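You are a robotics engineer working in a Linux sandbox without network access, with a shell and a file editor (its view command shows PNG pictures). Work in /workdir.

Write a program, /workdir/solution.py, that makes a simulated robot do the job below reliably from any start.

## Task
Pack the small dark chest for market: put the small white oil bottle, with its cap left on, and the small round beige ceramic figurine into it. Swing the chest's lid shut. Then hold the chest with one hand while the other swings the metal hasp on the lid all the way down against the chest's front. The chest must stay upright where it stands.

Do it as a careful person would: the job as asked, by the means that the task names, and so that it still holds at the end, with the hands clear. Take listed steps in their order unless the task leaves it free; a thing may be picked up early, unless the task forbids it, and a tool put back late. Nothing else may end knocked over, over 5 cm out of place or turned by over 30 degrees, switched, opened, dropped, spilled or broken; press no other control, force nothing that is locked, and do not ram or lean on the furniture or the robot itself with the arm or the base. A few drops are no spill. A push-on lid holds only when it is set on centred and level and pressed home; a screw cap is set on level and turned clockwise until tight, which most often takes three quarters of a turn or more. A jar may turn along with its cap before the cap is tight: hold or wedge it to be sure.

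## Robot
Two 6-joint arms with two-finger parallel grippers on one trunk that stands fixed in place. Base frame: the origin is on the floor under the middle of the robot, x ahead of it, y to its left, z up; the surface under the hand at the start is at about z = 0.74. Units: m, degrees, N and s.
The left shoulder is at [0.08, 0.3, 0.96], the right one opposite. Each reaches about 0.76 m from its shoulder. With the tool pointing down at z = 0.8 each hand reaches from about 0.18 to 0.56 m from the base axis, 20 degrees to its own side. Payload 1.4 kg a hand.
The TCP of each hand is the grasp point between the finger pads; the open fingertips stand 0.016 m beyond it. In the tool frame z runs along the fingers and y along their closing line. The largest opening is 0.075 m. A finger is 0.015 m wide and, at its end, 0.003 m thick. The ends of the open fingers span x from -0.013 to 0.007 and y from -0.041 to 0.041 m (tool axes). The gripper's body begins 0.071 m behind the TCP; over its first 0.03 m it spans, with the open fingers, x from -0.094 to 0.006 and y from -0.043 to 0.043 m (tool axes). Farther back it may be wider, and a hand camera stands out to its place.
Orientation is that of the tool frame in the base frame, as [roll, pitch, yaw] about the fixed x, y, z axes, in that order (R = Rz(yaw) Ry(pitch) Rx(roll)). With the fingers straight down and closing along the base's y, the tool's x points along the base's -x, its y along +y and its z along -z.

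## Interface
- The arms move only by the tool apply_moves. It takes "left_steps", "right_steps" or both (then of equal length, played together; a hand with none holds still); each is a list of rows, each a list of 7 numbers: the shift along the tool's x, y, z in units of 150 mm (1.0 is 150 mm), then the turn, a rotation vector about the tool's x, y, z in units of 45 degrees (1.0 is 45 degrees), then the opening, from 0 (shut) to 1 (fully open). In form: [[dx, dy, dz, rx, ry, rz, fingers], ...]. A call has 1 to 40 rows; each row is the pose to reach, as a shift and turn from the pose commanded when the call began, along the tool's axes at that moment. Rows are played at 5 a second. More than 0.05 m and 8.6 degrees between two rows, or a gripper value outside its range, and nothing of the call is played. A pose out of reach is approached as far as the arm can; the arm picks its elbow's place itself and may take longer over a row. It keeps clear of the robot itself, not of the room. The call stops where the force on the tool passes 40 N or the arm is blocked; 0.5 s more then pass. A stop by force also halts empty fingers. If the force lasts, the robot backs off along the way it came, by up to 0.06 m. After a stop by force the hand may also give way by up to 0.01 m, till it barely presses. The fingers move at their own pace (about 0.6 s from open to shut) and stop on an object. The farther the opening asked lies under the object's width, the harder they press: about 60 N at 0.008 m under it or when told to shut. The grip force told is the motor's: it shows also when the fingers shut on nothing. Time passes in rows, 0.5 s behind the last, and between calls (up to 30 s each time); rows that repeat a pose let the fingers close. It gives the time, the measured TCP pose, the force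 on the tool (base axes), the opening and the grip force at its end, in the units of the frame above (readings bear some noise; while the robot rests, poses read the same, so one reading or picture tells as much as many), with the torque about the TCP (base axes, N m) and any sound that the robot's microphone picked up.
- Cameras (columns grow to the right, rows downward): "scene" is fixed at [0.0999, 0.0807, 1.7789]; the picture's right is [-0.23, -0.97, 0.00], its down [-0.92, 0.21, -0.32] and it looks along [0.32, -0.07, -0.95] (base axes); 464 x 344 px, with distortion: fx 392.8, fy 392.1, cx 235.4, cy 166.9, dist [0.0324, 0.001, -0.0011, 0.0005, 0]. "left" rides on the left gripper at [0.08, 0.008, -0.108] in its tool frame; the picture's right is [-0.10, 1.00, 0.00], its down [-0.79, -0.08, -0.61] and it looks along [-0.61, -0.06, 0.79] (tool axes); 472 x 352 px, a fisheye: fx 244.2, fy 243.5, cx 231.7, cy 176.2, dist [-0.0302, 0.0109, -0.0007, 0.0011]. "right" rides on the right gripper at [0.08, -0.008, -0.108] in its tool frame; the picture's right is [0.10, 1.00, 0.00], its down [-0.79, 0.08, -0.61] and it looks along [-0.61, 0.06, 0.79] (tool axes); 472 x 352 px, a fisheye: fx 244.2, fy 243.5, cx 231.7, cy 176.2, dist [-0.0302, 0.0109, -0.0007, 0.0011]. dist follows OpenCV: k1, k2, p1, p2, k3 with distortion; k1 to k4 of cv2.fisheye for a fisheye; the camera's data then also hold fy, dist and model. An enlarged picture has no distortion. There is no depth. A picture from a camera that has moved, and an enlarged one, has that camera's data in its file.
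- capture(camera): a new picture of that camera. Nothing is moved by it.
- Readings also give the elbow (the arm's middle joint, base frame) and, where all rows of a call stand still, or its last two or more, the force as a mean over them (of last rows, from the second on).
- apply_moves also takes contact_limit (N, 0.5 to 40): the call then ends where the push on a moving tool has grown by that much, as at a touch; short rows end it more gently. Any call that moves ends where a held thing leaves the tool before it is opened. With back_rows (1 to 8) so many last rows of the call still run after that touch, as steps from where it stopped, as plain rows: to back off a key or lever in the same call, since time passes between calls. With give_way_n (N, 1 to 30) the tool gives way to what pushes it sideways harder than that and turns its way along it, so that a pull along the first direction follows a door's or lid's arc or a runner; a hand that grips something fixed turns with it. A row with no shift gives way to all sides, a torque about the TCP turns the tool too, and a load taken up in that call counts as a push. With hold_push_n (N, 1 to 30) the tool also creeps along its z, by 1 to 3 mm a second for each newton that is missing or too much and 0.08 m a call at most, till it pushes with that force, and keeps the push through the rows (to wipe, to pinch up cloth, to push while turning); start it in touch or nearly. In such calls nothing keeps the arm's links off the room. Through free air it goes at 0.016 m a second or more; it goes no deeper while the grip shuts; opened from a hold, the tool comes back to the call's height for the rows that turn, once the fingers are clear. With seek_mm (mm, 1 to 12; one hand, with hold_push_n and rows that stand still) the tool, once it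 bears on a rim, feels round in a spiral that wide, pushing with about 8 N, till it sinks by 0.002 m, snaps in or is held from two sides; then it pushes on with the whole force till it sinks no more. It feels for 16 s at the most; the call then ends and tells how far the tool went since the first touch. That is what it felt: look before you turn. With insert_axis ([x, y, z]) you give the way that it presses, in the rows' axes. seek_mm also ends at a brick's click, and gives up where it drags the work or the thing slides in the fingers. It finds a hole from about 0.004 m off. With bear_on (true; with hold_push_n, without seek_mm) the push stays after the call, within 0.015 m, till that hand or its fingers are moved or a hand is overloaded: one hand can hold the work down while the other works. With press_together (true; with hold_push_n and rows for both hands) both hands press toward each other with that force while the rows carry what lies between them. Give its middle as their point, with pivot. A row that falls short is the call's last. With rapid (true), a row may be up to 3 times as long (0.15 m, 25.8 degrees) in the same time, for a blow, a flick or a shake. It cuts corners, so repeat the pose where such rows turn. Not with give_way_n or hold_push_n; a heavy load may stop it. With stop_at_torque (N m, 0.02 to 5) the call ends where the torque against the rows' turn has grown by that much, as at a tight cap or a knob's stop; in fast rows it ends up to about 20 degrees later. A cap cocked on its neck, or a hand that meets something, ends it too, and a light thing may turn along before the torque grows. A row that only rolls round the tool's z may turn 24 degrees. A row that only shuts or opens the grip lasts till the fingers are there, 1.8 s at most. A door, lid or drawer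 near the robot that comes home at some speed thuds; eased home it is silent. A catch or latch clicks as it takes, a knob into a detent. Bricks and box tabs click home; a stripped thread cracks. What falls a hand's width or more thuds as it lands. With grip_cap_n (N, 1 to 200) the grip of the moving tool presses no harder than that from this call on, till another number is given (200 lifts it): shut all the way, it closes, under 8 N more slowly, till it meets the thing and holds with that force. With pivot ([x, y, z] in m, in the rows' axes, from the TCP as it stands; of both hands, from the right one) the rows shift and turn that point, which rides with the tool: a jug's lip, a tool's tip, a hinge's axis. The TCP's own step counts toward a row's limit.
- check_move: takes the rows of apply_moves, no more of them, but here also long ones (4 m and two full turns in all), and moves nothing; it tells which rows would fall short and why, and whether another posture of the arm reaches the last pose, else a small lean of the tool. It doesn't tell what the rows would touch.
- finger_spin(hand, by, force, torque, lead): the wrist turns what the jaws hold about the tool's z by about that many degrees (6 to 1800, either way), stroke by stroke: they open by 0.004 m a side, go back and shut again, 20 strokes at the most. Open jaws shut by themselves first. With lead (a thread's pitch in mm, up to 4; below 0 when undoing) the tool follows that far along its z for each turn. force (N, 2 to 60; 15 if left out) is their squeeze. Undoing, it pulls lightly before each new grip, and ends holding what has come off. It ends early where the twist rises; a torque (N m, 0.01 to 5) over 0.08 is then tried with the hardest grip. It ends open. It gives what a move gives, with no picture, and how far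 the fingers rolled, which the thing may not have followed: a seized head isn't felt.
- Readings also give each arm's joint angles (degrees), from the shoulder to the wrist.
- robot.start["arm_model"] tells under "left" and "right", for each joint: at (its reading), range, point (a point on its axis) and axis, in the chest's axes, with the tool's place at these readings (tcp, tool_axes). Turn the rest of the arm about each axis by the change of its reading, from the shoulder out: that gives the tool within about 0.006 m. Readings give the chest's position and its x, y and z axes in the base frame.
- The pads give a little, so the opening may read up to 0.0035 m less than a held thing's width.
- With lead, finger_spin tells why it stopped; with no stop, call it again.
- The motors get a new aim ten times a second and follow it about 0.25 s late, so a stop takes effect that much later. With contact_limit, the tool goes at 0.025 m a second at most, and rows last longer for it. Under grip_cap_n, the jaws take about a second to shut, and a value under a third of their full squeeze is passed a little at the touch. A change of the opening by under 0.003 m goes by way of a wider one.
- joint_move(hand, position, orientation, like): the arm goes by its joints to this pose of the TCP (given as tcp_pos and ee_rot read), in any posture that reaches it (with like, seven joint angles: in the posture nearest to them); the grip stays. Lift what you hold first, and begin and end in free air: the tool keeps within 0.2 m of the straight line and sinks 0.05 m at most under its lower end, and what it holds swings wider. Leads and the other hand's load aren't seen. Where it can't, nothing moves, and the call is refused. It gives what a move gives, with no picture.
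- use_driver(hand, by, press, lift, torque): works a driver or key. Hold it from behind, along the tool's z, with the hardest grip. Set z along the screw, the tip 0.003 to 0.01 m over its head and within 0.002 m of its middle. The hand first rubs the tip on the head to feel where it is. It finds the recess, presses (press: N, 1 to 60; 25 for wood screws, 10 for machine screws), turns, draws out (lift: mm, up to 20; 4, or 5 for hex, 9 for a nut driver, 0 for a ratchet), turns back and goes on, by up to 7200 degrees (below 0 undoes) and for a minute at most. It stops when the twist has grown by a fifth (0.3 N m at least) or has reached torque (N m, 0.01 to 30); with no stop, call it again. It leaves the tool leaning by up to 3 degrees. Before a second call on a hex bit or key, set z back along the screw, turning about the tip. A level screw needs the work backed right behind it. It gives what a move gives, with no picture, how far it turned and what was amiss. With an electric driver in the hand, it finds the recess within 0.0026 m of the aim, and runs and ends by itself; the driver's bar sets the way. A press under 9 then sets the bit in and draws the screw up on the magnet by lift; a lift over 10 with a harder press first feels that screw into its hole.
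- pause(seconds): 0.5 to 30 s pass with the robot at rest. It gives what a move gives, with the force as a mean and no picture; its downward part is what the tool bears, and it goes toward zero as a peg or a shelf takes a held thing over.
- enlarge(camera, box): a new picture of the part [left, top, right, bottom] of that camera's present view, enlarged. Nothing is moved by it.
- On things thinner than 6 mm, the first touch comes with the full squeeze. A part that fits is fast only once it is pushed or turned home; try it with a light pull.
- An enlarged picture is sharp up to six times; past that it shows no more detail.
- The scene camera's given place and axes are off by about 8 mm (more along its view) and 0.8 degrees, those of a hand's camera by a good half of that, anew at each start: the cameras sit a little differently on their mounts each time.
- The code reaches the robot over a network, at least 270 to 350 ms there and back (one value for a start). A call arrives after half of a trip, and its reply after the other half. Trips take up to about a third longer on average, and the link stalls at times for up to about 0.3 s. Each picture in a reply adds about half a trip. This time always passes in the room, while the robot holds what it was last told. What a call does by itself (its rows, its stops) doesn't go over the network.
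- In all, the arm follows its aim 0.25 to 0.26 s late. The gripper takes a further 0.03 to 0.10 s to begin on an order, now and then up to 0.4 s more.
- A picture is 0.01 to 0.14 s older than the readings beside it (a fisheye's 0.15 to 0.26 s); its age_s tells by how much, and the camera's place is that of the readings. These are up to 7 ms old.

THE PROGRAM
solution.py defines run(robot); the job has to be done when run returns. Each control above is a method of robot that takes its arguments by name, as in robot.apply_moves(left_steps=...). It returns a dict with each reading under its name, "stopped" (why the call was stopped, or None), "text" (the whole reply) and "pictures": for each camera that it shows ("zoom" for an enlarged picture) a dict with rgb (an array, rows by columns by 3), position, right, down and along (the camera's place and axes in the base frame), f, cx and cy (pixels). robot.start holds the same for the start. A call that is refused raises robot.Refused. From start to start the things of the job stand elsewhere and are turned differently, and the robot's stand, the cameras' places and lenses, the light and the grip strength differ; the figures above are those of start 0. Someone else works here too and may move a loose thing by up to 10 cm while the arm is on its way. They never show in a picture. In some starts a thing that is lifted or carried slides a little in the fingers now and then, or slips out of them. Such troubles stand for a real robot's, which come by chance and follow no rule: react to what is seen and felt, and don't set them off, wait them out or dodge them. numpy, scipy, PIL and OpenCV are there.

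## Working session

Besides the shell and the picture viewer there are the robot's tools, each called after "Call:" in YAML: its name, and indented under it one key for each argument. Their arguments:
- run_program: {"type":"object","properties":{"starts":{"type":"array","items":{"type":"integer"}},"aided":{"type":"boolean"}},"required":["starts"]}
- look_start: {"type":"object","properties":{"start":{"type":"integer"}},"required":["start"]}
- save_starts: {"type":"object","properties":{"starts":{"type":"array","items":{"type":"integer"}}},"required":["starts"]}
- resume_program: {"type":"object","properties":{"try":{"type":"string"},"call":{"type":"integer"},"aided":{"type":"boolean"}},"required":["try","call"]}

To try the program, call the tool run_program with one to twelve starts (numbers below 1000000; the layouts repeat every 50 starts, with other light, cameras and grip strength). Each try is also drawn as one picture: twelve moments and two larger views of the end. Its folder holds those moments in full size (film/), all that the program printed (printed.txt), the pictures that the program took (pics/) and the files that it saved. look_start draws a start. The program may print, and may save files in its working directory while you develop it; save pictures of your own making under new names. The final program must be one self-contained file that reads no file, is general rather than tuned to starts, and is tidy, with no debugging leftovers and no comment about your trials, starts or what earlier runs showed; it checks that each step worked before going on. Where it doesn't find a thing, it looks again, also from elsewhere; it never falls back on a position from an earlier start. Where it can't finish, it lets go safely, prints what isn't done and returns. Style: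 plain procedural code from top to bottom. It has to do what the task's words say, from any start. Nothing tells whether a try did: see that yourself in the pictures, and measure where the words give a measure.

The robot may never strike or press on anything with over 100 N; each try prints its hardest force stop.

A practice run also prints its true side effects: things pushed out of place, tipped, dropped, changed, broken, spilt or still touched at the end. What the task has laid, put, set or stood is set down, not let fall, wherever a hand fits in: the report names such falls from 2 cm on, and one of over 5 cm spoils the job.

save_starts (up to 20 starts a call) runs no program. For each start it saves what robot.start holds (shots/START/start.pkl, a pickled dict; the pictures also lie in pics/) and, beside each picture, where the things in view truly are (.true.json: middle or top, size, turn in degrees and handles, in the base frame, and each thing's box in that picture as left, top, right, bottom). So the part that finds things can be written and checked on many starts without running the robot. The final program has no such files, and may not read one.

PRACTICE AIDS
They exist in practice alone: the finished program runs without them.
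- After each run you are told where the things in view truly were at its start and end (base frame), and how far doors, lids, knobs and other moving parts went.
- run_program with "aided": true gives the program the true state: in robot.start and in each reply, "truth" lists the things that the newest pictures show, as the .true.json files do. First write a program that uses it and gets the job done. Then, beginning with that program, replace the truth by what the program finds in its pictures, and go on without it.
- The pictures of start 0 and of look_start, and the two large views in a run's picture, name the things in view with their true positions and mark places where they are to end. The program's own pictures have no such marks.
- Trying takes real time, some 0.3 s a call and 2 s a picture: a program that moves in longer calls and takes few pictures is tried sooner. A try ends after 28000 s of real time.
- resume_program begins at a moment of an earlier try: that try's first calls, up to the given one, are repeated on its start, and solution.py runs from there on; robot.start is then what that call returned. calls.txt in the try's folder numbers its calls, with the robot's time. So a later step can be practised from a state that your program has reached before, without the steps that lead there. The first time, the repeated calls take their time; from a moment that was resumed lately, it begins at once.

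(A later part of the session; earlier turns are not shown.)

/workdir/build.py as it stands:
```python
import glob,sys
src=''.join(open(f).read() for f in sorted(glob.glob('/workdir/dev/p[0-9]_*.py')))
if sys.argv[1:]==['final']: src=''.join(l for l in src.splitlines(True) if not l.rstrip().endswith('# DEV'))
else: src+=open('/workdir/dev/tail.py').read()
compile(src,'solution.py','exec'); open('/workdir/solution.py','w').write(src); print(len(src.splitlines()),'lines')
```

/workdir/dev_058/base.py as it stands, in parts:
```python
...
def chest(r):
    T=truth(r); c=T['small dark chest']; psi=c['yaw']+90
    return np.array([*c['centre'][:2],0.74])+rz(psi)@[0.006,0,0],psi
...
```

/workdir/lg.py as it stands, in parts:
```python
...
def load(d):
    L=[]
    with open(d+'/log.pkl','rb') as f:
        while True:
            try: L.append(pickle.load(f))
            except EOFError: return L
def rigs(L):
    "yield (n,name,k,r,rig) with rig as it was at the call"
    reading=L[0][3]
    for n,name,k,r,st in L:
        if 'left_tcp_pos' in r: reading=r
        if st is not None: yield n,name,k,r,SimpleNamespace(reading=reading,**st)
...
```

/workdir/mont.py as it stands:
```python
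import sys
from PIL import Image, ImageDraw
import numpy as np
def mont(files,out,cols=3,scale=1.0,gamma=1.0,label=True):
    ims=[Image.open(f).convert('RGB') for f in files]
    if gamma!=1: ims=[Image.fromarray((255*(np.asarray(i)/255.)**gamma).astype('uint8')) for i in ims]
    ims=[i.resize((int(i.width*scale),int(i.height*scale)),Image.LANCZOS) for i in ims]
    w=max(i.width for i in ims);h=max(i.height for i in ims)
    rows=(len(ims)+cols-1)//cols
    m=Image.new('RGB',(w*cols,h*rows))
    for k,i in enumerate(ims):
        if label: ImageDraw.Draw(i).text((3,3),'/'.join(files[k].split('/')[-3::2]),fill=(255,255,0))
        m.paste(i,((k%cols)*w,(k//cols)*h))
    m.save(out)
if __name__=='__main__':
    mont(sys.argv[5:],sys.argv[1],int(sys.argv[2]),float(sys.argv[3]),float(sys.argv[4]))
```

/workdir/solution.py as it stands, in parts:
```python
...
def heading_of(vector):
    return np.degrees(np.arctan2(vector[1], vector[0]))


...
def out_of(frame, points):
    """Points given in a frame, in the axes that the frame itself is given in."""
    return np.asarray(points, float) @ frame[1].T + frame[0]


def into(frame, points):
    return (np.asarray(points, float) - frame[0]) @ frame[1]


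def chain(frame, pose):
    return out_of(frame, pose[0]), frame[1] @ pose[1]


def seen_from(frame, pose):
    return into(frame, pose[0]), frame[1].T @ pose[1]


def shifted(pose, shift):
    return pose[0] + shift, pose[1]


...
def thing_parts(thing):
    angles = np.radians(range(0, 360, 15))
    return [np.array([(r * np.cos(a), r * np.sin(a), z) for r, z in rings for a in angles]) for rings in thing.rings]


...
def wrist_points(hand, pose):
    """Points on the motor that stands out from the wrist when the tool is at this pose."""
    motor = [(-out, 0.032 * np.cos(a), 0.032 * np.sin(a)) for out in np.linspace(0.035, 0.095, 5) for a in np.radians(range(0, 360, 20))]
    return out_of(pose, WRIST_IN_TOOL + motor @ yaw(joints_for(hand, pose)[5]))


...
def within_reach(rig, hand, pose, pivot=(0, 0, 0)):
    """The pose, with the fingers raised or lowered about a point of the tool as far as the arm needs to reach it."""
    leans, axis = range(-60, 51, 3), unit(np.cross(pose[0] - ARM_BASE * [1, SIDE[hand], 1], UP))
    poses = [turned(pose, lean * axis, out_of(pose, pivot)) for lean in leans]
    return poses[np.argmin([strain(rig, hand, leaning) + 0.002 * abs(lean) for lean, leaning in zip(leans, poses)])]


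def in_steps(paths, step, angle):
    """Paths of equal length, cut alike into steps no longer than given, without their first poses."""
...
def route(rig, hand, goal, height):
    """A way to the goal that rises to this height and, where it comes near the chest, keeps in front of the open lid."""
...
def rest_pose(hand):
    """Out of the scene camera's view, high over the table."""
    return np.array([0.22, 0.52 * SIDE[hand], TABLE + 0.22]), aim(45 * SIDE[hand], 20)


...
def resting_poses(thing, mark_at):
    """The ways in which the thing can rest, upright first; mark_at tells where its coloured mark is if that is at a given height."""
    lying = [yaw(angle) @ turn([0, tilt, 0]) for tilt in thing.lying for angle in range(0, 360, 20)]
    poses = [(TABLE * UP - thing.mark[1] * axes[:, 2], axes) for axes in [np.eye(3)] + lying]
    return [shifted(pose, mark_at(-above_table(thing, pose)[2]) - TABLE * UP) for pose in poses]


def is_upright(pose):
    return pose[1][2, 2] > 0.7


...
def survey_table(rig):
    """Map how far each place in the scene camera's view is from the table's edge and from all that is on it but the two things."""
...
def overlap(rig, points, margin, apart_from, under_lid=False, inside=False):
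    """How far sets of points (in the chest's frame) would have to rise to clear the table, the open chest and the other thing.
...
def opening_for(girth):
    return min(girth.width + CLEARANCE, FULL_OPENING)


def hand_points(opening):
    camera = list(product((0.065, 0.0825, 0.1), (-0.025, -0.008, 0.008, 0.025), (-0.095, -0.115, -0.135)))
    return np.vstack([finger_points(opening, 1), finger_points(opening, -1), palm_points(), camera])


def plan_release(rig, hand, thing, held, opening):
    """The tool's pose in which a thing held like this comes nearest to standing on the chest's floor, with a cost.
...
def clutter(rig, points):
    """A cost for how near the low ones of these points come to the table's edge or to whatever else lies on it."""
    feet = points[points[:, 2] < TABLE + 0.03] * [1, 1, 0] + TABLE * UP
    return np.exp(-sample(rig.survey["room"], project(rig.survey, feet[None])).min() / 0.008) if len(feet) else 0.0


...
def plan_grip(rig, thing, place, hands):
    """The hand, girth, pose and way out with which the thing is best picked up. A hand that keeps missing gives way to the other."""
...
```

View /tmp/a.png

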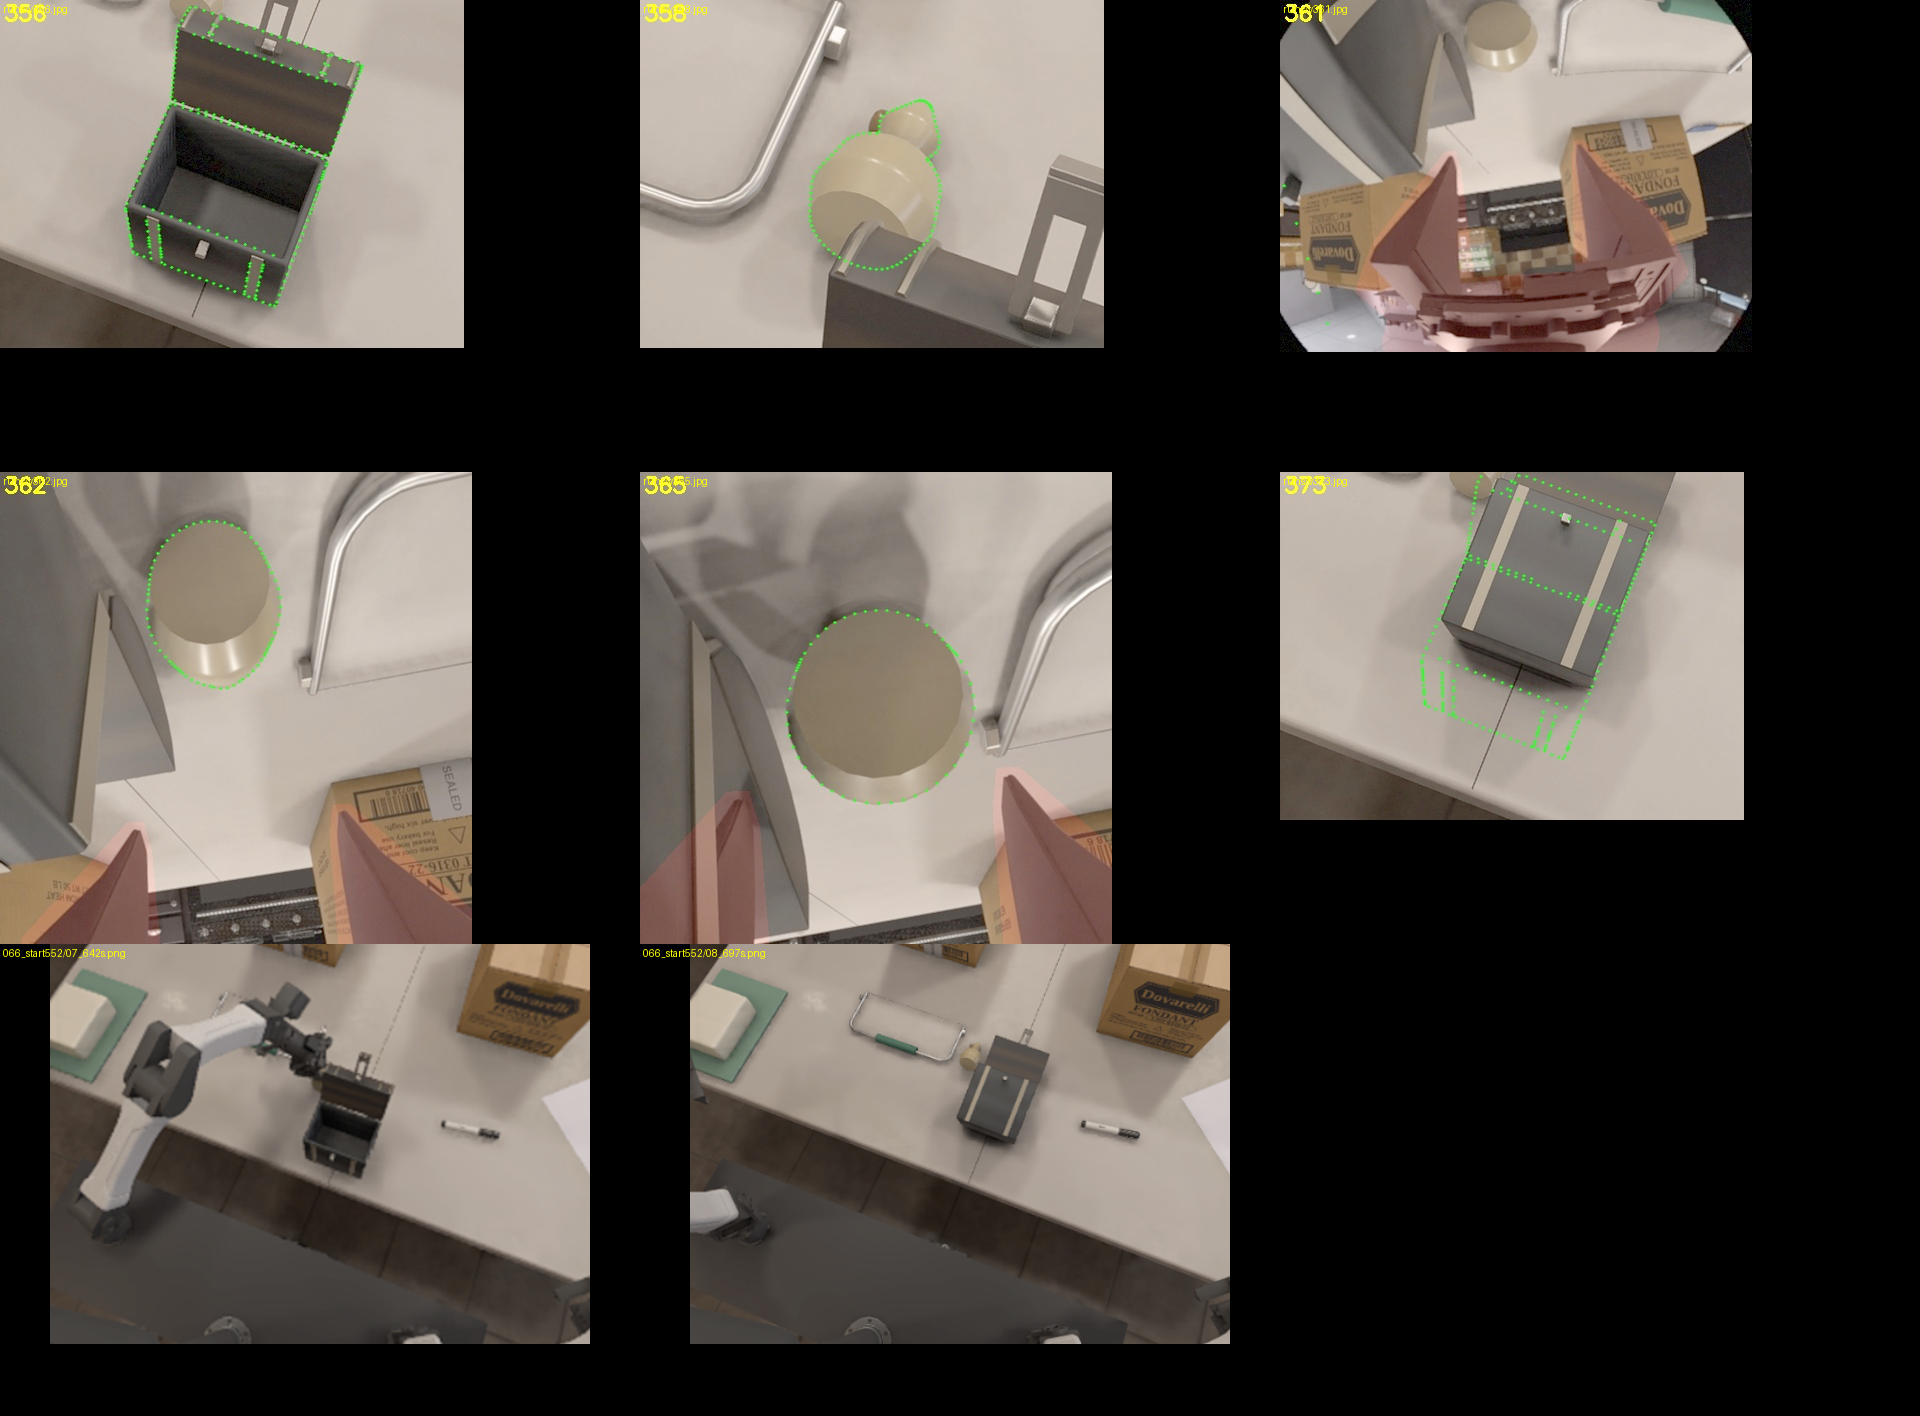

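```bash
cd /workdir && grep -E "^ *(3[0-7][0-9]) " runs/066_start552/notes.txt | grep -v lids | cut -c1-200 | tail -62
```

```text
300 t529 sight figurine left ([553.5 130.6 740.5] [0.021 -0.011 1.000]) 0.727 70.5 
301 t531 go left [-0.438 0.164 -1.631] 0.218 0
302 t534       TRUTH fig [131.0 170.0 38.0] tilt 0
302 t534 gripped 0.0254 [29.9 0.2 50.7] [-0.590 -0.004 -0.807]
303 t536       TRUTH fig [123.0 173.0 56.0] tilt 3
304 t536 sight figurine left ([543.5 135.4 760.4] [0.058 -0.020 0.998]) 0.935 72 
304 t536 held [4.6 0.4 -0.7] [-0.598 -0.001 -0.801] 0.0254
305 t542       TRUTH fig [138.0 150.0 67.0] tilt 69
306 t544       TRUTH fig [145.0 104.0 37.0] tilt 0
306 t544 !!!!! packing the figurine injected slip
310 t552 scene chest [421.7 -45.0 740.5] 0.415 0.846 203 100
312 t552 sight figurine scene ([532.8 51.0 799.0] [0.979 0.036 -0.199]) 0.349 33.9 
313 t552 sight figurine scene ([432.6 -11.4 747.1] [-0.022 0.019 1.000]) 0.248 11.9 inside
314 t552 sight figurine scene ([451.5 -12.8 779.9] [-0.943 0.002 -0.332]) 0.384 21.5 inside
316 t564 sight chest left [4.2 2.1 3.5] [0.3 3.1 -0.7] 0.838 137
318 t564 sight figurine left ([430.6 -61.1 747.5] [0.074 -0.022 0.997]) 0.173 14 inside
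319 t564 sight figurine left ([452.9 -59.3 787.0] [-0.967 -0.010 -0.253]) 0.315 30 inside
322 t581 sight chest right [-0.566 -0.493 0.013] [0.202 -0.175 0.115] 0.874 143
324 t581 sight figurine right ([396.0 -137.5 766.0] [0.877 0.299 -0.376]) 0.249 15.5 
325 t581 sight figurine right ([336.0 -102.9 770.5] [0.980 0.013 -0.201]) 0.267 25.4 
326 t581 sight figurine right ([430.7 -52.9 747.5] [-0.007 0.010 1.000]) 0.211 12.4 inside
327 t581 sight figurine right ([450.8 -56.7 788.1] [-0.959 0.039 -0.281]) 0.3 28.8 inside
330 t600 sight chest left [-3.7 -0.5 8.6] [4.9 -3.1 0.0] 0.899 178
332 t600 sight figurine left ([564.1 63.7 744.7] [0.011 -0.004 1.000]) 0.849 52.6 
334 t608 plan grip figurine left namespace(height=0.058, width=0.027) 0.047 [-14.9 59.7 50.0 48.3 -46.1 60.7] -85.1 50
336 t621 sight chest left [-1.0 -3.2 -13.7] [0.8 5.5 -2.2] 0.658 130
337 t621 sight figurine left ([566.2 61.9 738.4] [0.004 -0.023 1.000]) 0.921 70.9 
337 t621 plan grip figurine left namespace(height=0.058, width=0.027) 0.0457 [-15.2 60.4 48.6 49.0 -46.1 60.6] -85.3 50
340 t630 go left [1.145 -0.305 1.219] 0.36 2
341 t630 sight figurine left ([566.1 59.9 743.2] [-0.005 0.017 1.000]) 0.725 71.1 
343 t633 go left [-2.0 1.0 -3.1] 0.497 1
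344 t633 sight figurine left ([565.8 61.8 739.8] [0.006 0.020 1.000]) 0.705 65.6 
348 t639 go left [-1.7 0.5 -2.9] 0.468 2
349 t642       TRUTH fig [145.0 104.0 38.0] tilt 0
349 t642 gripped 0.0256 [38.0 1.6 41.8] [-0.752 -0.000 -0.659]
350 t644       TRUTH fig [139.0 106.0 57.0] tilt 2
351 t644       TRUTH fig [140.0 106.0 57.0] tilt 2
351 t644 sight figurine left ([560.6 65.0 761.4] [0.028 -0.009 1.000]) 0.847 63.5 
351 t644 held [3.0 0.2 0.3] [-0.767 0.005 -0.642] 0.0256
352 t648 STOP stopped in row 8 (left hand): the held thing left the tool; the commanded pose is now the measured one
352 t648       TRUTH fig [225.0 106.0 22.0] tilt 103
352 t648 !!!!! packing the figurine a move ended early: stopped in row 8 (left hand): the held thing left the tool; the commanded pose is now the measured one
356 t656 scene chest [421.7 -45.0 740.0] 0.41 0.833 199 100
358 t656 sight figurine scene ([610.2 62.5 765.7] [0.976 -0.005 -0.220]) 0.74 68.8 
359 t656 plan grip figurine left namespace(height=0.017, width=0.055) 0.208 [-25.7 67.5 39.6 37.6 15.3 -20.5] -0.293 38
360 t669       TRUTH chest [523.0 -51.1 740.0] yaw -1.0 tilt 73 bottle [-1753.7 -1467.7 -725.0] tilt 90 fig [111.1 109.1 22.0] tilt 103 lid 99.6
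361 t669 sight chest left [0.000 0.000 0.000] [0.000 0.000 0.000] 0 0
362 t669 sight figurine left ([608.4 54.5 771.2] [0.978 -0.009 -0.209]) 0.812 57.7 
362 t669 plan grip figurine left namespace(height=0.017, width=0.055) 0.209 [-26.5 68.2 38.2 38.5 15.6 -21.0] -0.511 38
363 t675       TRUTH chest [516.0 -52.1 740.0] yaw -1.0 tilt 81 bottle [-1746.7 -1466.6 -725.0] tilt 90 fig [118.1 110.2 22.0] tilt 103 lid 64.1
364 t676       TRUTH chest [515.0 -52.1 740.0] yaw -1.0 tilt 82 bottle [-1745.7 -1466.6 -725.0] tilt 90 fig [119.1 110.2 22.0] tilt 103 lid 59.3
364 t676 go left [-0.125 -1.157 -0.056] 0.125 1
365 t676 sight figurine left ([606.5 57.1 768.0] [0.982 0.004 -0.188]) 0.767 44.5 
366 t678       TRUTH chest [522.0 -55.3 740.0] yaw -3.0 tilt 82 bottle [-1700.6 -1523.8 -725.0] tilt 90 fig [108.0 117.1 22.0] tilt 103 lid 57.7
369 t686 go left [14.7 -9.3 35.3] 5.11 2
369 t686 !!!!! packing the figurine the left hand does not get to where it is sent
370 t694       TRUTH chest [514.0 -52.1 740.0] yaw -1.0 tilt 77 bottle [-1744.7 -1466.6 -725.0] tilt 90 fig [120.1 110.2 22.0] tilt 103 lid 84.9
373 t696 scene chest [447.0 -46.0 722.0] -0.00575 0.175 41.9 100
375 t696 scene chest [507.7 -45.8 741.4] -0.963 0.33 81.3 90
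377 t706 sight chest left [-8.1 -12.6 10.8] [3.4 8.2 -5.5] 0.209 64.1
378 t706 left chest [412.0 -48.4 742.7] 1.23 0.0755 22.3 100
```

```bash
cd /workdir && cat t71.py; cat lg.py; sed -n 1,285p dev/p2_vision.py | grep -n -A14 -E "^def (contrasts|unlike|lightness|sample|cover)"
```

```text
import sys,glob,pickle,time,importlib,numpy as np
from multiprocessing import Pool
import solution as N
from lg import load,rigs
S=importlib.import_module(sys.argv[1])
from types import SimpleNamespace
UP=N.UP
def hit(rig,hand,start,way,pts,thing):
    poses=N.in_steps({hand:[start]+way},0.02,8)[hand]
    return max(N.overlap(rig,N.into(rig.chest,np.vstack([N.out_of(N.shifted(p,0.004*UP),pts),N.wrist_points(hand,p)])),0.0,thing) for p in poses)>0
def one(a):
    d,seed=a; rng=np.random.default_rng(seed)
    L=load(d)
    n,r,rig=[(n,r,rig) for n,name,k,r,rig in rigs(L) if name=='capture' and k['camera']=='scene' and len(rig.seen)==2][0]
    rig.robot=SimpleNamespace(capture=lambda camera:r)
    rig.seen={k:({'bottle':S.BOTTLE,'figurine':S.FIGURINE}[k],v[1]) for k,v in rig.seen.items()}
    N.survey_table(rig)
    thing=S.FIGURINE if seed%3 else S.BOTTLE
    if thing is S.FIGURINE: rig.seen.pop('bottle')
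    for _ in range(200):
        p=rig.seen[thing.name][1][0]+np.append(rng.normal(0,0.045,2),0)
        poses=N.resting_poses(thing,lambda h:np.array([*p[:2],N.TABLE+h]))
        place=poses[rng.integers(1,len(poses))]
        body=N.out_of(place,np.vstack(N.thing_parts(thing)))
        if N.clutter(rig,body)<0.9 and N.overlap(rig,N.into(rig.chest,body+0.001*UP),0.003,thing)<=0: break
    out=[];t=time.process_time();p0=np.round(N.into(rig.chest,place[0])[:2]*1000),round(N.heading_of(place[1][:,2]))
    for i in range(5):
        rig.seen[thing.name]=thing,place
        try: hand,girth,grip,way=S.plan_grip(rig,thing,place,N.SIDE)
        except S.Setback: out.append('NOGRIP'); break
        pts=N.hand_points(N.opening_for(girth))
        if hit(rig,hand,N.rest_pose(hand),S.route(rig,hand,S.within_reach(rig,hand,N.shifted(grip,0.1*way)),0.2),pts,thing): out.append('HITapproach')
        if way is S.UP and hit(rig,hand,grip,[grip],pts,thing): out.append('HITgrip')
        if N.is_upright(place) and way is S.UP: out.append('ok'); break
        held=N.seen_from(grip,place)
        _,rel=S.plan_set_down(rig,hand,thing,girth,held,N.out_of(place,thing.height/2*UP))
        up=N.shifted(grip,0.03*UP)
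        def at(P): rig.reading=dict(rig.reading,**{hand+'_tcp_pos':P[0],hand+'_ee_rot':N.Rotation.from_matrix(P[1]).as_euler('xyz',degrees=True)})
        at(up); loaded=np.vstack([N.hand_points(girth.width),N.out_of(held,np.vstack(N.thing_parts(thing)))])
        if S is N:
            w=min([S.route(rig,hand,N.shifted(rel,0.03*UP),h) for h in (0.11,0.24)],key=lambda w:max(S.crowding(rig,hand,q,loaded,thing) for q in w))
        else: w=S.route(rig,hand,N.shifted(rel,0.03*UP),0.11 if N.apart(up,rel)[0]<0.11 else 0.24)
        if hit(rig,hand,up,w+[rel],loaded,thing): out.append('HITcarry')
        at(N.shifted(rel,0.1*UP))
        if hit(rig,hand,N.shifted(rel,0.1*UP),S.route(rig,hand,N.rest_pose(hand),0.22),pts,thing): out.append('HITleave')
        at(N.rest_pose(hand))
        place=N.at_rest(thing,N.chain(rel,held)); place=N.shifted(place,-N.above_table(thing,place))
        if N.clutter(rig,N.out_of(place,np.vstack(N.thing_parts(thing))))>0.9: out.append('CLUTTER')
        out.append('stand' if N.is_upright(place) else "lay" if girth is thing.top else "bellylay")
    return d[5:],seed,thing.name,p0,' '.join(out),time.process_time()-t
if __name__=='__main__':
    ds=[f[:-8] for f in sorted(glob.glob('runs/05[5-7]*/log.pkl'))]
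    R=Pool().map(one,[(ds[(i//3*7+i%3)%len(ds)],i) for i in range(int(sys.argv[2]))],1)
    from collections import Counter
    for k,v in Counter(r[4] for r in R).most_common(): print(v,k)
    print('time',np.mean([r[5] for r in R]),max(r[5] for r in R))
    pickle.dump(R,open('/tmp/t71_%s.pkl'%sys.argv[1],'wb'))
from v1 import *
def load(d):
    L=[]
    with open(d+'/log.pkl','rb') as f:
        while True:
            try: L.append(pickle.load(f))
            except EOFError: return L
def rigs(L):
    "yield (n,name,k,r,rig) with rig as it was at the call"
    reading=L[0][3]
    for n,name,k,r,st in L:
        if 'left_tcp_pos' in r: reading=r
        if st is not None: yield n,name,k,r,SimpleNamespace(reading=reading,**st)
def ht(C,R): z=C[1].T@R[:,2]; return '%4.0f/%3.0f'%(heading_of(z),np.degrees(np.arccos(-z[2])))
if __name__=='__main__':
    L=load(sys.argv[1]); a,b=int(sys.argv[2]),int(sys.argv[3])
    for n,name,k,r,rig in rigs(L):
        if a<=n<=b and name=='apply_moves':
            for h in SIDE:
                if h+'_steps' in k:
                    P=true_pose(rig,h); print(n,h,len(k[h+'_steps']),'t',r['time'],(into(rig.chest,P[0])*1000).round(1),ht(rig.chest,P[1]),'F',r[h+'_wrist_force'],'o',r[h+'_opening'],joints_for(h,read_pose(r,h)).round())
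                    if len(sys.argv)>4:
                        for row in k[h+'_steps']:
                            Q=chain(rig.command[h],(np.array(row[:3])*.15,turn(np.array(row[3:6])*45))); print('     ',(into(rig.chest,Q[0]+rig.drift[h][0])*1000).round(1),ht(rig.chest,Q[1]@rig.drift[h][1]))
40:def lightness(picture):
41-    """Brightness on a scale on which a step of 1 is a clear edge in any light."""
42-    grey = cv2.GaussianBlur(picture["rgb"].astype(np.float32).mean(2), (0, 0), 0.7)
43-    return 9 * np.sqrt((grey + 3) / np.percentile(grey, 85)).astype(np.float32)
44-
45-
46:def unlike(picture, thing):
47-    """How little each pixel has of the thing's colour, whatever the shade.
48-
49-    The figurine is yellower than the table. The bottle is bluer, and its cap is much darker.
50-    """
51-    rgb = cv2.GaussianBlur(picture["rgb"].astype(np.float32), (0, 0), 0.8)
52-    red, green, blue = np.moveaxis(np.log(rgb + 20), -1, 0)
53-    image = thing.warmth * (blue - (red + green) / 2)
54-    if thing is BOTTLE:
55-        image += 7 * np.minimum(rgb.mean(2) / np.percentile(rgb, 70), 0.55)
56-    return image.astype(np.float32)
57-
58-
59:def contrasts(picture, thing):
60-    """Layers of which at least one rises across the thing's outline: it may be darker or lighter than what is behind it."""
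61-    shade = thing.shade * lightness(picture)
62-    return np.dstack([unlike(picture, thing), shade, -shade])
63-
64-
65:def sample(image, pixels):
66-    pixels = np.asarray(pixels, np.float32)
67-    return np.atleast_3d(cv2.remap(image, pixels[..., 0], pixels[..., 1], cv2.INTER_LINEAR, borderMode=cv2.BORDER_REPLICATE))
68-
69-
70-def edge_points(start, end, bright, step):
71-    """Rows of (point, direction along the edge, direction to its bright side) for a straight edge."""
72-    start, end = np.asarray(start, float), np.asarray(end, float)
73-    count = max(1, round(np.linalg.norm(end - start) / step))
74-    return [(start + (end - start) * (i + 0.5) / count, unit(end - start), bright) for i in range(count)]
75-
76-
77-def silhouette(parts, eye, step, marks=()):
78-    """The outline that convex parts, given by their corners, show together to an eye; it is dark on the inside.
79-
--
188:def cover(picture, parts, margin):
189-    """True where convex parts, given by their corners, fill the picture."""
190-    mask = np.zeros(picture["rgb"].shape[:2], np.uint8)
191-    for points in parts:
192-        cv2.fillConvexPoly(mask, cv2.convexHull(np.clip(project(picture, points), -5000, 5000).astype(np.int32)), 1)
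193-    size = 2 * int(np.radians(margin) * picture["f"]) + 1
194-    return cv2.dilate(mask, np.ones((size, size), np.uint8)) > 0
195-
196-
197-def draw_outline(picture, outline, pose, hidden):
198-    """Points of an outline that the picture can show at this pose, their pixels, and unit steps to their bright side."""
199-    rows = outline(into(pose, picture["position"]))
200-    pixels, along, bright = (project(picture, out_of(pose, rows[:, 0] + shift)) for shift in (0, 1e-4 * rows[:, 1], 1e-4 * rows[:, 2]))
201-    normals = unit((along - pixels) @ [[0, 1], [-1, 0]])
202-    normals *= np.sign(np.sum(normals * (bright - pixels), 1))[:, None]
```

```bash
cd /workdir && R=runs/066_start552; python3 mont.py /tmp/a.png 2 1 0.7 $R/v276.jpg $R/v268.jpg; grep -h " inside" runs/0[4-6]*/notes.txt | awk '{n=NF; s=$(n-2); h=$(n-1); z=$(n-3); gsub(/[])]/,"",z); if (z+0<0.7 && s>0.45) print $4,$5,s,h}' | sort | head -40
```

```text
bottle right 0.47 49.8
bottle right 0.518 55.9
bottle right 0.543 59.2
bottle right 0.545 59.9
bottle right 0.556 61.1
bottle scene 0.472 51.9
bottle scene 0.503 34.2
bottle scene 0.584 61.9
figurine left 0.485 19.9
figurine left 0.515 30.4
figurine left 0.774 20.1
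figurine right 0.543 49.4
figurine right 0.867 13
figurine right 1 16
figurine scene 0.478 25.8
figurine scene 0.523 37.1
figurine scene 0.667 10
figurine scene 0.797 47
```

View /tmp/a.png

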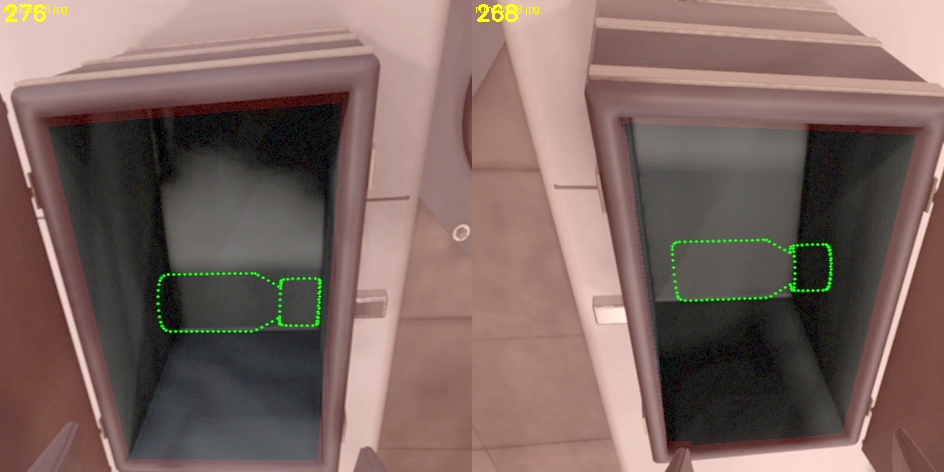

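```bash
cd /workdir && python3 build.py && python3 lg.py runs/066_start552 360 360 rows
```

```text
1565 lines
360 left 31 t 669.2 [201.8 104.3 132.4]   -3/ 41 F [-5.3, 2.6, 0.3] o 0.075 [-29.  55.  40.  45.  19. -18.]
      [-196.1  568.   219.5]   46/ 20
      [-188.4  540.4  217.8]   44/ 21
      [-180.3  514.1  216.3]   42/ 21
      [-171.3  488.9  215.1]   39/ 22
      [-162.3  463.7  214. ]   37/ 23
      [-151.3  439.1  213.2]   34/ 24
      [-139.4  414.3  209.2]   33/ 24
      [-128.3  388.5  211.6]   30/ 25
      [-118.5  362.1  212.2]   28/ 27
      [-109.3  336.   211. ]   26/ 27
      [-100.1  309.9  209.8]   24/ 28
      [-91.  283.9 208.6]   22/ 29
      [-81.9 257.9 207.4]   20/ 30
      [-72.8 231.9 206.1]   18/ 31
      [-63.8 206.  204.9]   16/ 31
      [-54.8 180.2 203.6]   15/ 32
      [-45.7 154.4 202.4]   13/ 33
      [-38.1 130.  200.6]   12/ 34
      [-29.7 105.  199.1]   11/ 34
      [  1.6 104.  199.2]    8/ 35
      [ 30.5 104.2 199.2]    6/ 36
      [ 59.3 104.4 199.1]    5/ 37
      [ 88.2 104.7 199. ]    3/ 38
      [117.  104.9 198.9]    2/ 38
      [143.3 106.6 197.4]    1/ 39
      [174.5 105.3 198.9]   -2/ 43
      [203.2 105.6 198.9]   -5/ 47
      [200.5 106.8 169.3]   -4/ 44
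      [203.1 105.2 150.8]   -3/ 43
      [202.7 105.4 126.6]   -3/ 41
      [202.7 105.4 126.6]   -3/ 41
```

```bash
cd /workdir && grep " inside" runs/0[3-6]*/notes.txt | awk '{n=NF; s=$(n-2); h=$(n-1); z=$(n-3); gsub(/[])]/,"",z); if (z+0<0.7 && s>0.5 && h>27) print}' | cut -c1-170; nproc
```

```text
runs/041_start57/notes.txt:75 t165 sight bottle right ([418.2 -7.7 773.1] [0.998 -0.038 0.047]) 0.518 55.9 inside
runs/041_start60/notes.txt:29 t64 sight bottle scene ([510.0 75.4 766.3] [0.437 -0.893 -0.104]) 0.503 34.2 inside
runs/041_start65/notes.txt:54 t147 sight figurine scene ([381.8 165.9 773.4] [0.987 0.143 -0.067]) 0.797 47 inside
runs/041_start81/notes.txt:74 t168 sight figurine left ([621.7 47.0 781.3] [-0.935 0.005 -0.355]) 0.515 30.4 inside
runs/065_start555/notes.txt:66 t108 sight bottle scene ([547.8 19.1 763.3] [-0.743 -0.670 0.011]) 0.584 61.9 inside
runs/065_start555/notes.txt:147 t283 sight figurine scene ([476.3 15.7 779.0] [0.774 -0.563 -0.291]) 0.523 37.1 inside
runs/065_start555/notes.txt:158 t308 sight figurine right ([492.4 -11.1 783.7] [-0.210 0.948 -0.237]) 0.543 49.4 inside
runs/066_start552/notes.txt:57 t97 sight bottle right ([465.8 -13.3 778.9] [-1.000 0.008 0.012]) 0.545 59.9 inside
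runs/066_start552/notes.txt:130 t219 sight bottle right ([463.9 -10.5 772.1] [-0.999 0.005 0.041]) 0.543 59.2 inside
runs/066_start552/notes.txt:276 t465 sight bottle right ([463.4 -7.2 766.0] [-1.000 0.007 0.027]) 0.556 61.1 inside
2
```

```bash
cd /workdir && cp -r dev dev_066 && cat > t75.py <<'EOF'
# route clearance for things that were moved / have fallen
import sys,glob,pickle,time,numpy as np
from multiprocessing import Pool
import solution as N
from lg import load,rigs
from types import SimpleNamespace
UP=N.UP
def clear(rig,hand,start,way,pts,thing):
    "largest margin (mm) at which the moving part of the way is free"
    poses=N.in_steps({hand:[start]+way},0.015,8)[hand]
    poses=[p for p in poses if min(np.linalg.norm((p[0]-e[0])[:2]) for e in (start,way[-1]))>0.012]
    if not poses: return 40
    P=np.vstack([N.into(rig.chest,np.vstack([N.out_of(p,pts),N.wrist_points(hand,p)])) for p in poses])
    return max([-1]+[m for m in (0,5,10,15,20,30,40) if N.overlap(rig,P,m/1000,thing)<=0])
def one(a):
    d,seed=a; rng=np.random.default_rng(seed)
    L=load(d)
    n,r,rig=[(n,r,rig) for n,name,k,r,rig in rigs(L) if name=='capture' and k['camera']=='scene' and len(rig.seen)==2][0]
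    rig.robot=SimpleNamespace(capture=lambda camera:r)
    rig.seen={k:({'bottle':N.BOTTLE,'figurine':N.FIGURINE}[k],v[1]) for k,v in rig.seen.items()}
    N.survey_table(rig)
    thing=N.FIGURINE if seed%2 else N.BOTTLE
    if thing is N.FIGURINE: rig.seen.pop('bottle')
    mode=sys.argv[2]
    for _ in range(200):
        a=rng.uniform(0,7); p=rig.seen[thing.name][1][0]+np.array([np.cos(a),np.sin(a),0])*{'still':0,'moved':rng.uniform(0.04,0.1),'fell':rng.uniform(0.02,0.16)}[mode]
        poses=N.resting_poses(thing,lambda h:np.array([*p[:2],N.TABLE+h]))
        place=poses[rng.integers(1,len(poses)) if mode=='fell' else 0]
        body=N.out_of(place,np.vstack(N.thing_parts(thing)))
        if N.clutter(rig,body)<0.9 and N.overlap(rig,N.into(rig.chest,body+0.001*UP),0.005,thing)<=0: break
    p0=np.round(N.into(rig.chest,place[0])[:2]*1000)
    rig.seen[thing.name]=thing,place
    def at(P): rig.reading=dict(rig.reading,**{hand+'_tcp_pos':P[0],hand+'_ee_rot':N.Rotation.from_matrix(P[1]).as_euler('xyz',degrees=True)})
    try: hand,girth,grip,way=N.plan_grip(rig,thing,place,N.SIDE)
    except N.Setback: return d[5:],seed,thing.name,p0,None
    rig.drift={h:(np.zeros(3),np.eye(3)) for h in N.SIDE}
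    pts=N.hand_points(N.opening_for(girth)); rig.opening[hand]=N.opening_for(girth); out={}
    at(N.rest_pose(hand))
    out['approach']=clear(rig,hand,N.rest_pose(hand),N.route(rig,hand,N.within_reach(rig,hand,N.shifted(grip,0.1*way)),0.2),pts,thing)
    up=N.shifted(grip,(0.03 if way is UP else 0.1)*way); at(up)
    out['back']=clear(rig,hand,up,N.route(rig,hand,N.rest_pose(hand),0.22),pts,thing)
    if N.is_upright(place) and way is UP:
        held=N.seen_from(grip,place); rig.opening[hand]=0
        rig.load=SimpleNamespace(hand=hand,thing=thing,girth=girth,pose=held)
        _,release=N.plan_release(rig,hand,thing,held,girth.width)
        base=N.chain(release,held)[0][2]-N.TABLE
        above=N.within_reach(rig,hand,N.shifted(release,(N.RIM+0.045-base)*UP),held[0])
        out['carry']=clear(rig,hand,up,N.route(rig,hand,above,above[0][2]-N.TABLE),np.vstack([N.hand_points(girth.width),N.out_of(held,np.vstack(N.thing_parts(thing)))]),thing)
    return d[5:],seed,thing.name,p0,out,hand,round(N.heading_of(rig.chest[1].T@grip[1][:,2]))
if __name__=='__main__':
    ds=[f[:-8] for f in sorted(glob.glob('runs/05[5-7]*/log.pkl'))]
    R=Pool().map(one,[(ds[(i//2)%len(ds)],i) for i in range(int(sys.argv[1]))],1)
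    from collections import Counter
    print(len(ds),'nogrip',sum(r[4] is None for r in R))
    for k in ('approach','back','carry'): print(k,sorted(Counter(r[4][k] for r in R if r[4] and k in r[4]).items()))
    for r in [r for r in R if r[4] and min(r[4].values())<10][:12]: print(r)
EOF
time (for m in still moved fell; do echo $m; OMP_NUM_THREADS=1 python3 t75.py $([ $m = still ] && echo 70 || echo 200) $m; done)
```

```text
still
35 nogrip 0
approach [(30, 1), (40, 69)]
back [(40, 70)]
carry [(30, 16), (40, 54)]
moved
35 nogrip 0
approach [(15, 1), (20, 3), (30, 4), (40, 192)]
back [(20, 3), (30, 3), (40, 194)]
carry [(20, 3), (30, 41), (40, 156)]
fell
35 nogrip 4
approach [(15, 2), (20, 1), (30, 4), (40, 189)]
back [(15, 1), (20, 1), (30, 3), (40, 191)]
carry []
real	9m22.201s
user	18m2.768s
sys	0m8.050s
```

```bash
cd /workdir; cat dev/tail.py; cat mkinj2.py; grep -E "!!!!!|STOP|TRUTH" runs/066_start561/notes.txt | cut -c1-260 | head -12
```

```text
import pickle, time
DEV = SimpleNamespace(n=0, shown=0, log=[], state=None, t=0.0)
def fmt(a):
    if isinstance(a, (tuple, list)): return '(' + ' '.join(fmt(x) for x in a) + ')'
    if isinstance(a, np.ndarray): return '[' + ' '.join(('%.1f' if abs(a).max() > 2 else '%.3f') % x for x in a.ravel()) + ']'
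    if isinstance(a, (float, np.floating)): return '%.3g' % a
    return str(a)
HALT = None
class Halt(Exception): pass
def halt(name):
    if name == HALT: raise Halt
def note(*a):
    open('notes.txt', 'a').write('%d t%.0f ' % (DEV.n, DEV.t) + ' '.join(fmt(x) for x in a) + '\n')
def show(pic, outline, pose, hidden):
    im = (255 * (pic['rgb'] / 255.) ** .65).astype('uint8')
    if hidden is not None: im[hidden, 0] = np.minimum(255, im[hidden, 0].astype(int) + 30)
    if pose is not None:
        for p in draw_outline(pic, outline, pose, hidden)[1]: cv2.circle(im, tuple(np.round(p * 8).astype(int)), 7, (0, 255, 0), -1, cv2.LINE_AA, 3)
    cv2.putText(im, str(DEV.n), (4, 20), 0, .7, (255, 255, 0), 2)
    cv2.imwrite('v%03d.jpg' % DEV.n, im[..., ::-1])
_sight_thing = sight_thing
def sight_thing(rig, *a, **k):
    pickle.dump((DEV.n + 1, a, k), open('sights.pkl', 'ab'))
    return _sight_thing(rig, *a, **k)
class watched:
    def __init__(s, robot):
        s.rb = robot; s.start = robot.start; s.Refused = robot.Refused; s.rig = None; s.T = {}; s.last = {}
        s.keep('start', {}, robot.start)
    def keep(s, name, k, r):
        state = None if s.rig is None else {a: b for a, b in vars(s.rig).items() if a not in ('robot', 'reading')}
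        pickle.dump((DEV.n, name, k, dict(r, pictures={}) if name == 'apply_moves' else r, state), open('log.pkl', 'ab'))
        DEV.t = r.get('time', DEV.t)
        for l in r.get('text', '').split('\n'):
            if 'heard' in l or 'out of reach' in l: note('SOUND', l[:250])
        if r.get('stopped'): note('STOP', r['stopped'])
        s.T.update({t['name']: t for t in r.get('truth', [])})
        if 'small dark chest' in s.T:
            c = s.T['small dark chest']; R = yaw(c['yaw'] + 90); C = (np.array([*c['centre'][:2], TABLE]) + R @ [0.006, 0, 0], R)
            now = {'chest': '%s yaw %s tilt %s' % (fmt(C[0] * 1000), c['yaw'] + 90, c['tilt'])}
            for n, key in (('small oil bottle', 'bottle'), ('cream hen figurine', 'fig')):
                if n in s.T: now[key] = '%s tilt %s' % (fmt(into(C, s.T[n]['centre']) * 1000), s.T[n]['tilt'])
            for n in ('chest lid', 'chest hasp'):
                if n in s.T: now[n[6:]] = str(s.T[n]['now'])
            new = {a: b for a, b in now.items() if s.last.get(a) != b}; s.last = now
            if new: note('      TRUTH', *[a + ' ' + b for a, b in new.items()])
    def __getattr__(s, name):
        def call(**k):
            r = getattr(s.rb, name)(**k); DEV.n += 1; s.keep(name, k, r)
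            return r
        return call
def finish(rig, first, retry=True):
    steps = [("packing the bottle", pack, (BOTTLE,)), ("packing the figurine", pack, (FIGURINE,)), ("shutting the lid", shut_lid, ()), ("swinging the hasp down", swing_hasp, ())]
    for name, step, arguments in steps[first:]:
        note('=====', name)
        for attempt in range(ATTEMPTS):
            try:
                if attempt or retry: retry = False; back_off(rig)
                step(rig, *arguments)
                break
            except (Setback, rig.robot.Refused) as setback:
                print(f"{name}: {setback}"); note('!!!!!', name, str(setback))
        else:
            give_up(rig); print('Not done'); return
    print('Done.')
import os,sys
os.system('python3 build.py')
open('solution.py','a').write('''
import os
RNG = np.random.default_rng(int.from_bytes(os.urandom(4), 'little'))
TODO = {'figurine'} | ({'bottle'} if RNG.random() < 1 else set())
_put_in = put_in
def put_in(rig):
    load = rig.load
    if load.thing.name not in TODO: return _put_in(rig)
    TODO.discard(load.thing.name); hand = load.hand; tool = true_pose(rig, hand)
    pts = np.vstack([hand_points(0.06), out_of(load.pose, np.vstack(thing_parts(load.thing)))])
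    for _ in range(300):
        pose = turned(shifted(tool, 0.005 * UP), 68 * yaw(RNG.uniform(0, 360))[:, 0], tool[0])
        if strain(rig, hand, pose) < 0.1 and crowding(rig, hand, pose, pts, load.thing) < 0.01: break
    else: return _put_in(rig)
    move(rig, {hand: [pose]}, CARRY); set_fingers(rig, hand, 0.06); rig.load = None
    raise Setback('injected slip')
''')
0 t0       TRUTH chest [438.0 50.0 740.0] yaw 0.0 tilt 0 bottle [-40.0 -170.0 41.0] tilt 0 fig [51.0 203.0 37.0] tilt 0 lid 100.0 hasp 120.0
23 t38       TRUTH bottle [-39.0 -169.0 42.0] tilt 2
24 t40       TRUTH bottle [-42.0 -166.0 62.0] tilt 2
26 t46       TRUTH bottle [-9.0 -171.0 83.0] tilt 65
27 t48       TRUTH bottle [-41.0 -142.0 15.0] tilt 90
27 t48 !!!!! packing the bottle injected slip
28 t49 !!!!! packing the bottle a move ended early: the left hand does not reach that far
29 t50 !!!!! packing the bottle a move ended early: the left hand does not reach that far
30 t51 !!!!! packing the bottle a move ended early: the left hand does not reach that far
31 t52 !!!!! packing the bottle a move ended early: the left hand does not reach that far
32 t53 !!!!! packing the bottle a move ended early: the left hand does not reach that far
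33 t54 !!!!! packing the bottle a move ended early: the left hand does not reach that far
```

```bash
cd /workdir && sed -n '/^24 /,/^31 /p' runs/066_start561/notes.txt | cut -c1-330; python3 lg.py runs/066_start561 24 29 rows | head -50; python3 - <<'EOF'
from lg import *
L=load('runs/066_start561')
for n,name,k,r,rig in rigs(L):
    if n in (27,28): print(n,r['text'][:1500])
EOF
```

```text
24 t40       TRUTH bottle [-42.0 -166.0 62.0] tilt 2
25 t40 sight bottle left ([403.2 -129.9 761.1] [0.036 -0.029 0.999]) 0.736 53 
25 t40 held [-0.8 -2.8 2.2] [-0.444 0.014 -0.896] 0.0227
26 t46       TRUTH bottle [-9.0 -171.0 83.0] tilt 65
27 t48       TRUTH bottle [-41.0 -142.0 15.0] tilt 90
27 t48 !!!!! packing the bottle injected slip
28 t49 SOUND left hand out of reach, approached as far as the arm can: row 2 (row 2: the arm would meet the robot's body; short by 0.007 m and 0.0 degrees)
28 t49 !!!!! packing the bottle a move ended early: the left hand does not reach that far
29 t50 SOUND left hand out of reach, approached as far as the arm can: row 1 (row 1: the arm would meet the robot's body; short by 0.015 m and 1.0 degrees)
29 t50 !!!!! packing the bottle a move ended early: the left hand does not reach that far
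30 t51 SOUND left hand out of reach, approached as far as the arm can: row 1 (row 1: the arm would meet the robot's body; short by 0.015 m and 1.0 degrees)
30 t51 !!!!! packing the bottle a move ended early: the left hand does not reach that far
31 t52 SOUND left hand out of reach, approached as far as the arm can: row 1 (row 1: the arm would meet the robot's body; short by 0.016 m and 1.0 degrees)
24 left 6 t 40.5 [ -45.3 -164.5  103.2]  -50/ 24 F [0.2, -0.1, -2.3] o 0.0227 [-51.  52.  46.  57.  -1.   2.]
      [ -41.6 -167.8   94.7]  -50/ 26
      [ -42.7 -168.4  100.7]  -50/ 26
      [ -43.2 -168.6  106.6]  -51/ 26
      [ -43.7 -168.8  112.5]  -51/ 26
      [ -44.2 -168.9  118.5]  -51/ 26
      [ -44.2 -168.9  118.5]  -51/ 26
26 left 19 t 45.8 [ -50.8 -161.1  101.1]  -26/ 86 F [-0.5, 2.7, 3.5] o 0.0227 [-64.  51. 105. -61.  36.  35.]
      [ -44.6 -166.3  114.7]  -45/ 28
      [ -45.  -166.2  114.8]  -42/ 31
      [ -45.3 -166.   115. ]  -39/ 35
      [ -45.7 -165.9  115.1]  -37/ 38
      [ -46.  -165.8  115.3]  -35/ 42
      [ -46.4 -165.7  115.4]  -34/ 45
      [ -46.7 -165.5  115.6]  -32/ 49
      [ -47.1 -165.4  115.7]  -31/ 52
      [ -47.4 -165.3  115.8]  -30/ 56
      [ -47.8 -165.   115. ]  -29/ 59
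      [ -49.3 -162.8  104.2]  -29/ 62
      [ -50.3 -161.5   98.6]  -28/ 65
      [ -50.6 -161.4   98.8]  -27/ 69
      [ -50.9 -161.2   99. ]  -27/ 72
      [ -51.2 -161.1   99.1]  -27/ 76
      [ -51.4 -161.    99.3]  -27/ 79
      [ -51.7 -160.9   99.5]  -27/ 83
      [ -51.6 -161.6  100.6]  -27/ 87
      [ -51.6 -161.6  100.6]  -27/ 87
27 left 6 t 48.0 [ -50.6 -161.5  102.5]  -26/ 87 F [0.3, 1.0, 1.5] o 0.0596 [-64.  51. 105. -62.  36.  35.]
      [ -51.6 -161.6  100.6]  -27/ 87
      [ -51.6 -161.6  100.6]  -27/ 87
      [ -51.6 -161.6  100.6]  -27/ 87
      [ -51.6 -161.6  100.6]  -27/ 87
      [ -51.6 -161.6  100.6]  -27/ 87
      [ -51.6 -161.6  100.6]  -27/ 87
28 left 4 t 49.2 [ -65.9 -150.4  103.3]  -26/ 87 F [3.2, -2.4, -2.8] o 0.0596 [-66.  50. 109. -65.  37.  35.]
      [ -63.7 -155.2  108.1]  -26/ 87
      [ -75.7 -149.2  108.7]  -26/ 87
      [ -87.6 -143.2  109.5]  -26/ 87
      [ -87.6 -143.2  109.5]  -26/ 87
29 left 4 t 50.2 [ -65.9 -150.4  103.3]  -26/ 87 F [2.0, -2.4, -2.8] o 0.0596 [-66.  50. 109. -65.  37.  35.]
      [ -79.3 -143.7  106.9]  -26/ 87
      [ -91.1 -137.7  107.6]  -26/ 87
      [-103.  -131.7  108.3]  -26/ 87
      [-103.  -131.7  108.3]  -26/ 87
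27 time: 48.0
left_tcp_pos: [0.3913, -0.1165, 0.8453]
left_ee_rot: [95.6, 52.3, 66.0]
left_wrist_force: [0.3, 1.0, 1.5]
left_mean force: [0.0, 0.95, 2.06]
left_wrist_torque: [0.03, 0.02, -0.03]
left_opening: 0.0596
left_finger_force: 0.0
left_joint angles: [64.2, 51.0, 0.0, 118.7, -75.5, 125.7, -35.1]
left_elbow: [0.1579, 0.0956, 1.1268]
right_tcp_pos: [0.2188, -0.5202, 0.9593]
right_ee_rot: [-179.9, 20.0, 134.8]
right_wrist_force: [0.4, 0.2, 0.6]
right_mean force: [0.64, -0.5, 0.42]
right_wrist_torque: [-0.02, -0.02, -0.03]
right_opening: 0.0752
right_finger_force: 0.0
right_joint angles: [-54.7, -8.7, 0.0, 117.2, 51.8, 86.9, -9.0]
right_elbow: [0.0481, -0.2829, 1.2211]
left joints allow a turn about the tool's z of: [0.0, -120.0]
chest position: [0.0, -0.0001, 0.9599]
chest axes: [[1.0, 0.0, 0.0], [0.0, 1.0, 0.0], [0.0, 0.0, 1.0]]
28 time: 49.2
left_tcp_pos: [0.3761, -0.1053, 0.8461]
left_ee_rot: [95.2, 52.5, 65.7]
left_wrist_force: [3.2, -2.4, -2.8]
left_wrist_torque: [0.01, 0.04, -0.02]
left_opening: 0.0596
left_finger_force: 0.0
left_joint angles: [65.6, 49.7, 0.0, 123.2, -79.0, 127.1, -35.0]
left_elbow: [0.1525, 0.0997, 1.1293]
left hand out of reach, approached as far as the arm can: row 2 (row 2: the arm would meet the robot's body; short by 0.007 m and 0.0 degrees)
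right_tcp_pos: [0.2188, -0.5202, 0.9593]
right_ee_rot: [-179.9, 20.0, 134.8]
right_wrist_force: [0.3, -0.7, 0.2]
right_wrist_torque: [0.01, 0.04, -0.06]
right_opening: 0.0752
right_finger_force: 0.2
right_joint angles: [-54.7, -8.7, 0.0, 117.2, 51.8, 86.9, -9.0]
right_elbow: [0.0481, -0.2829, 1.2211]
left joints allow a turn about the tool's z of: [0.0, -100.0]
the left forearm leant on something, up to 5 N
chest position: [0.0, -0.0001, 0.9599]
chest axes: [[1.0, 0.0, 0.0], [0.0, 1.0, 0.0], [0.0, 0.0, 1.0]]
```

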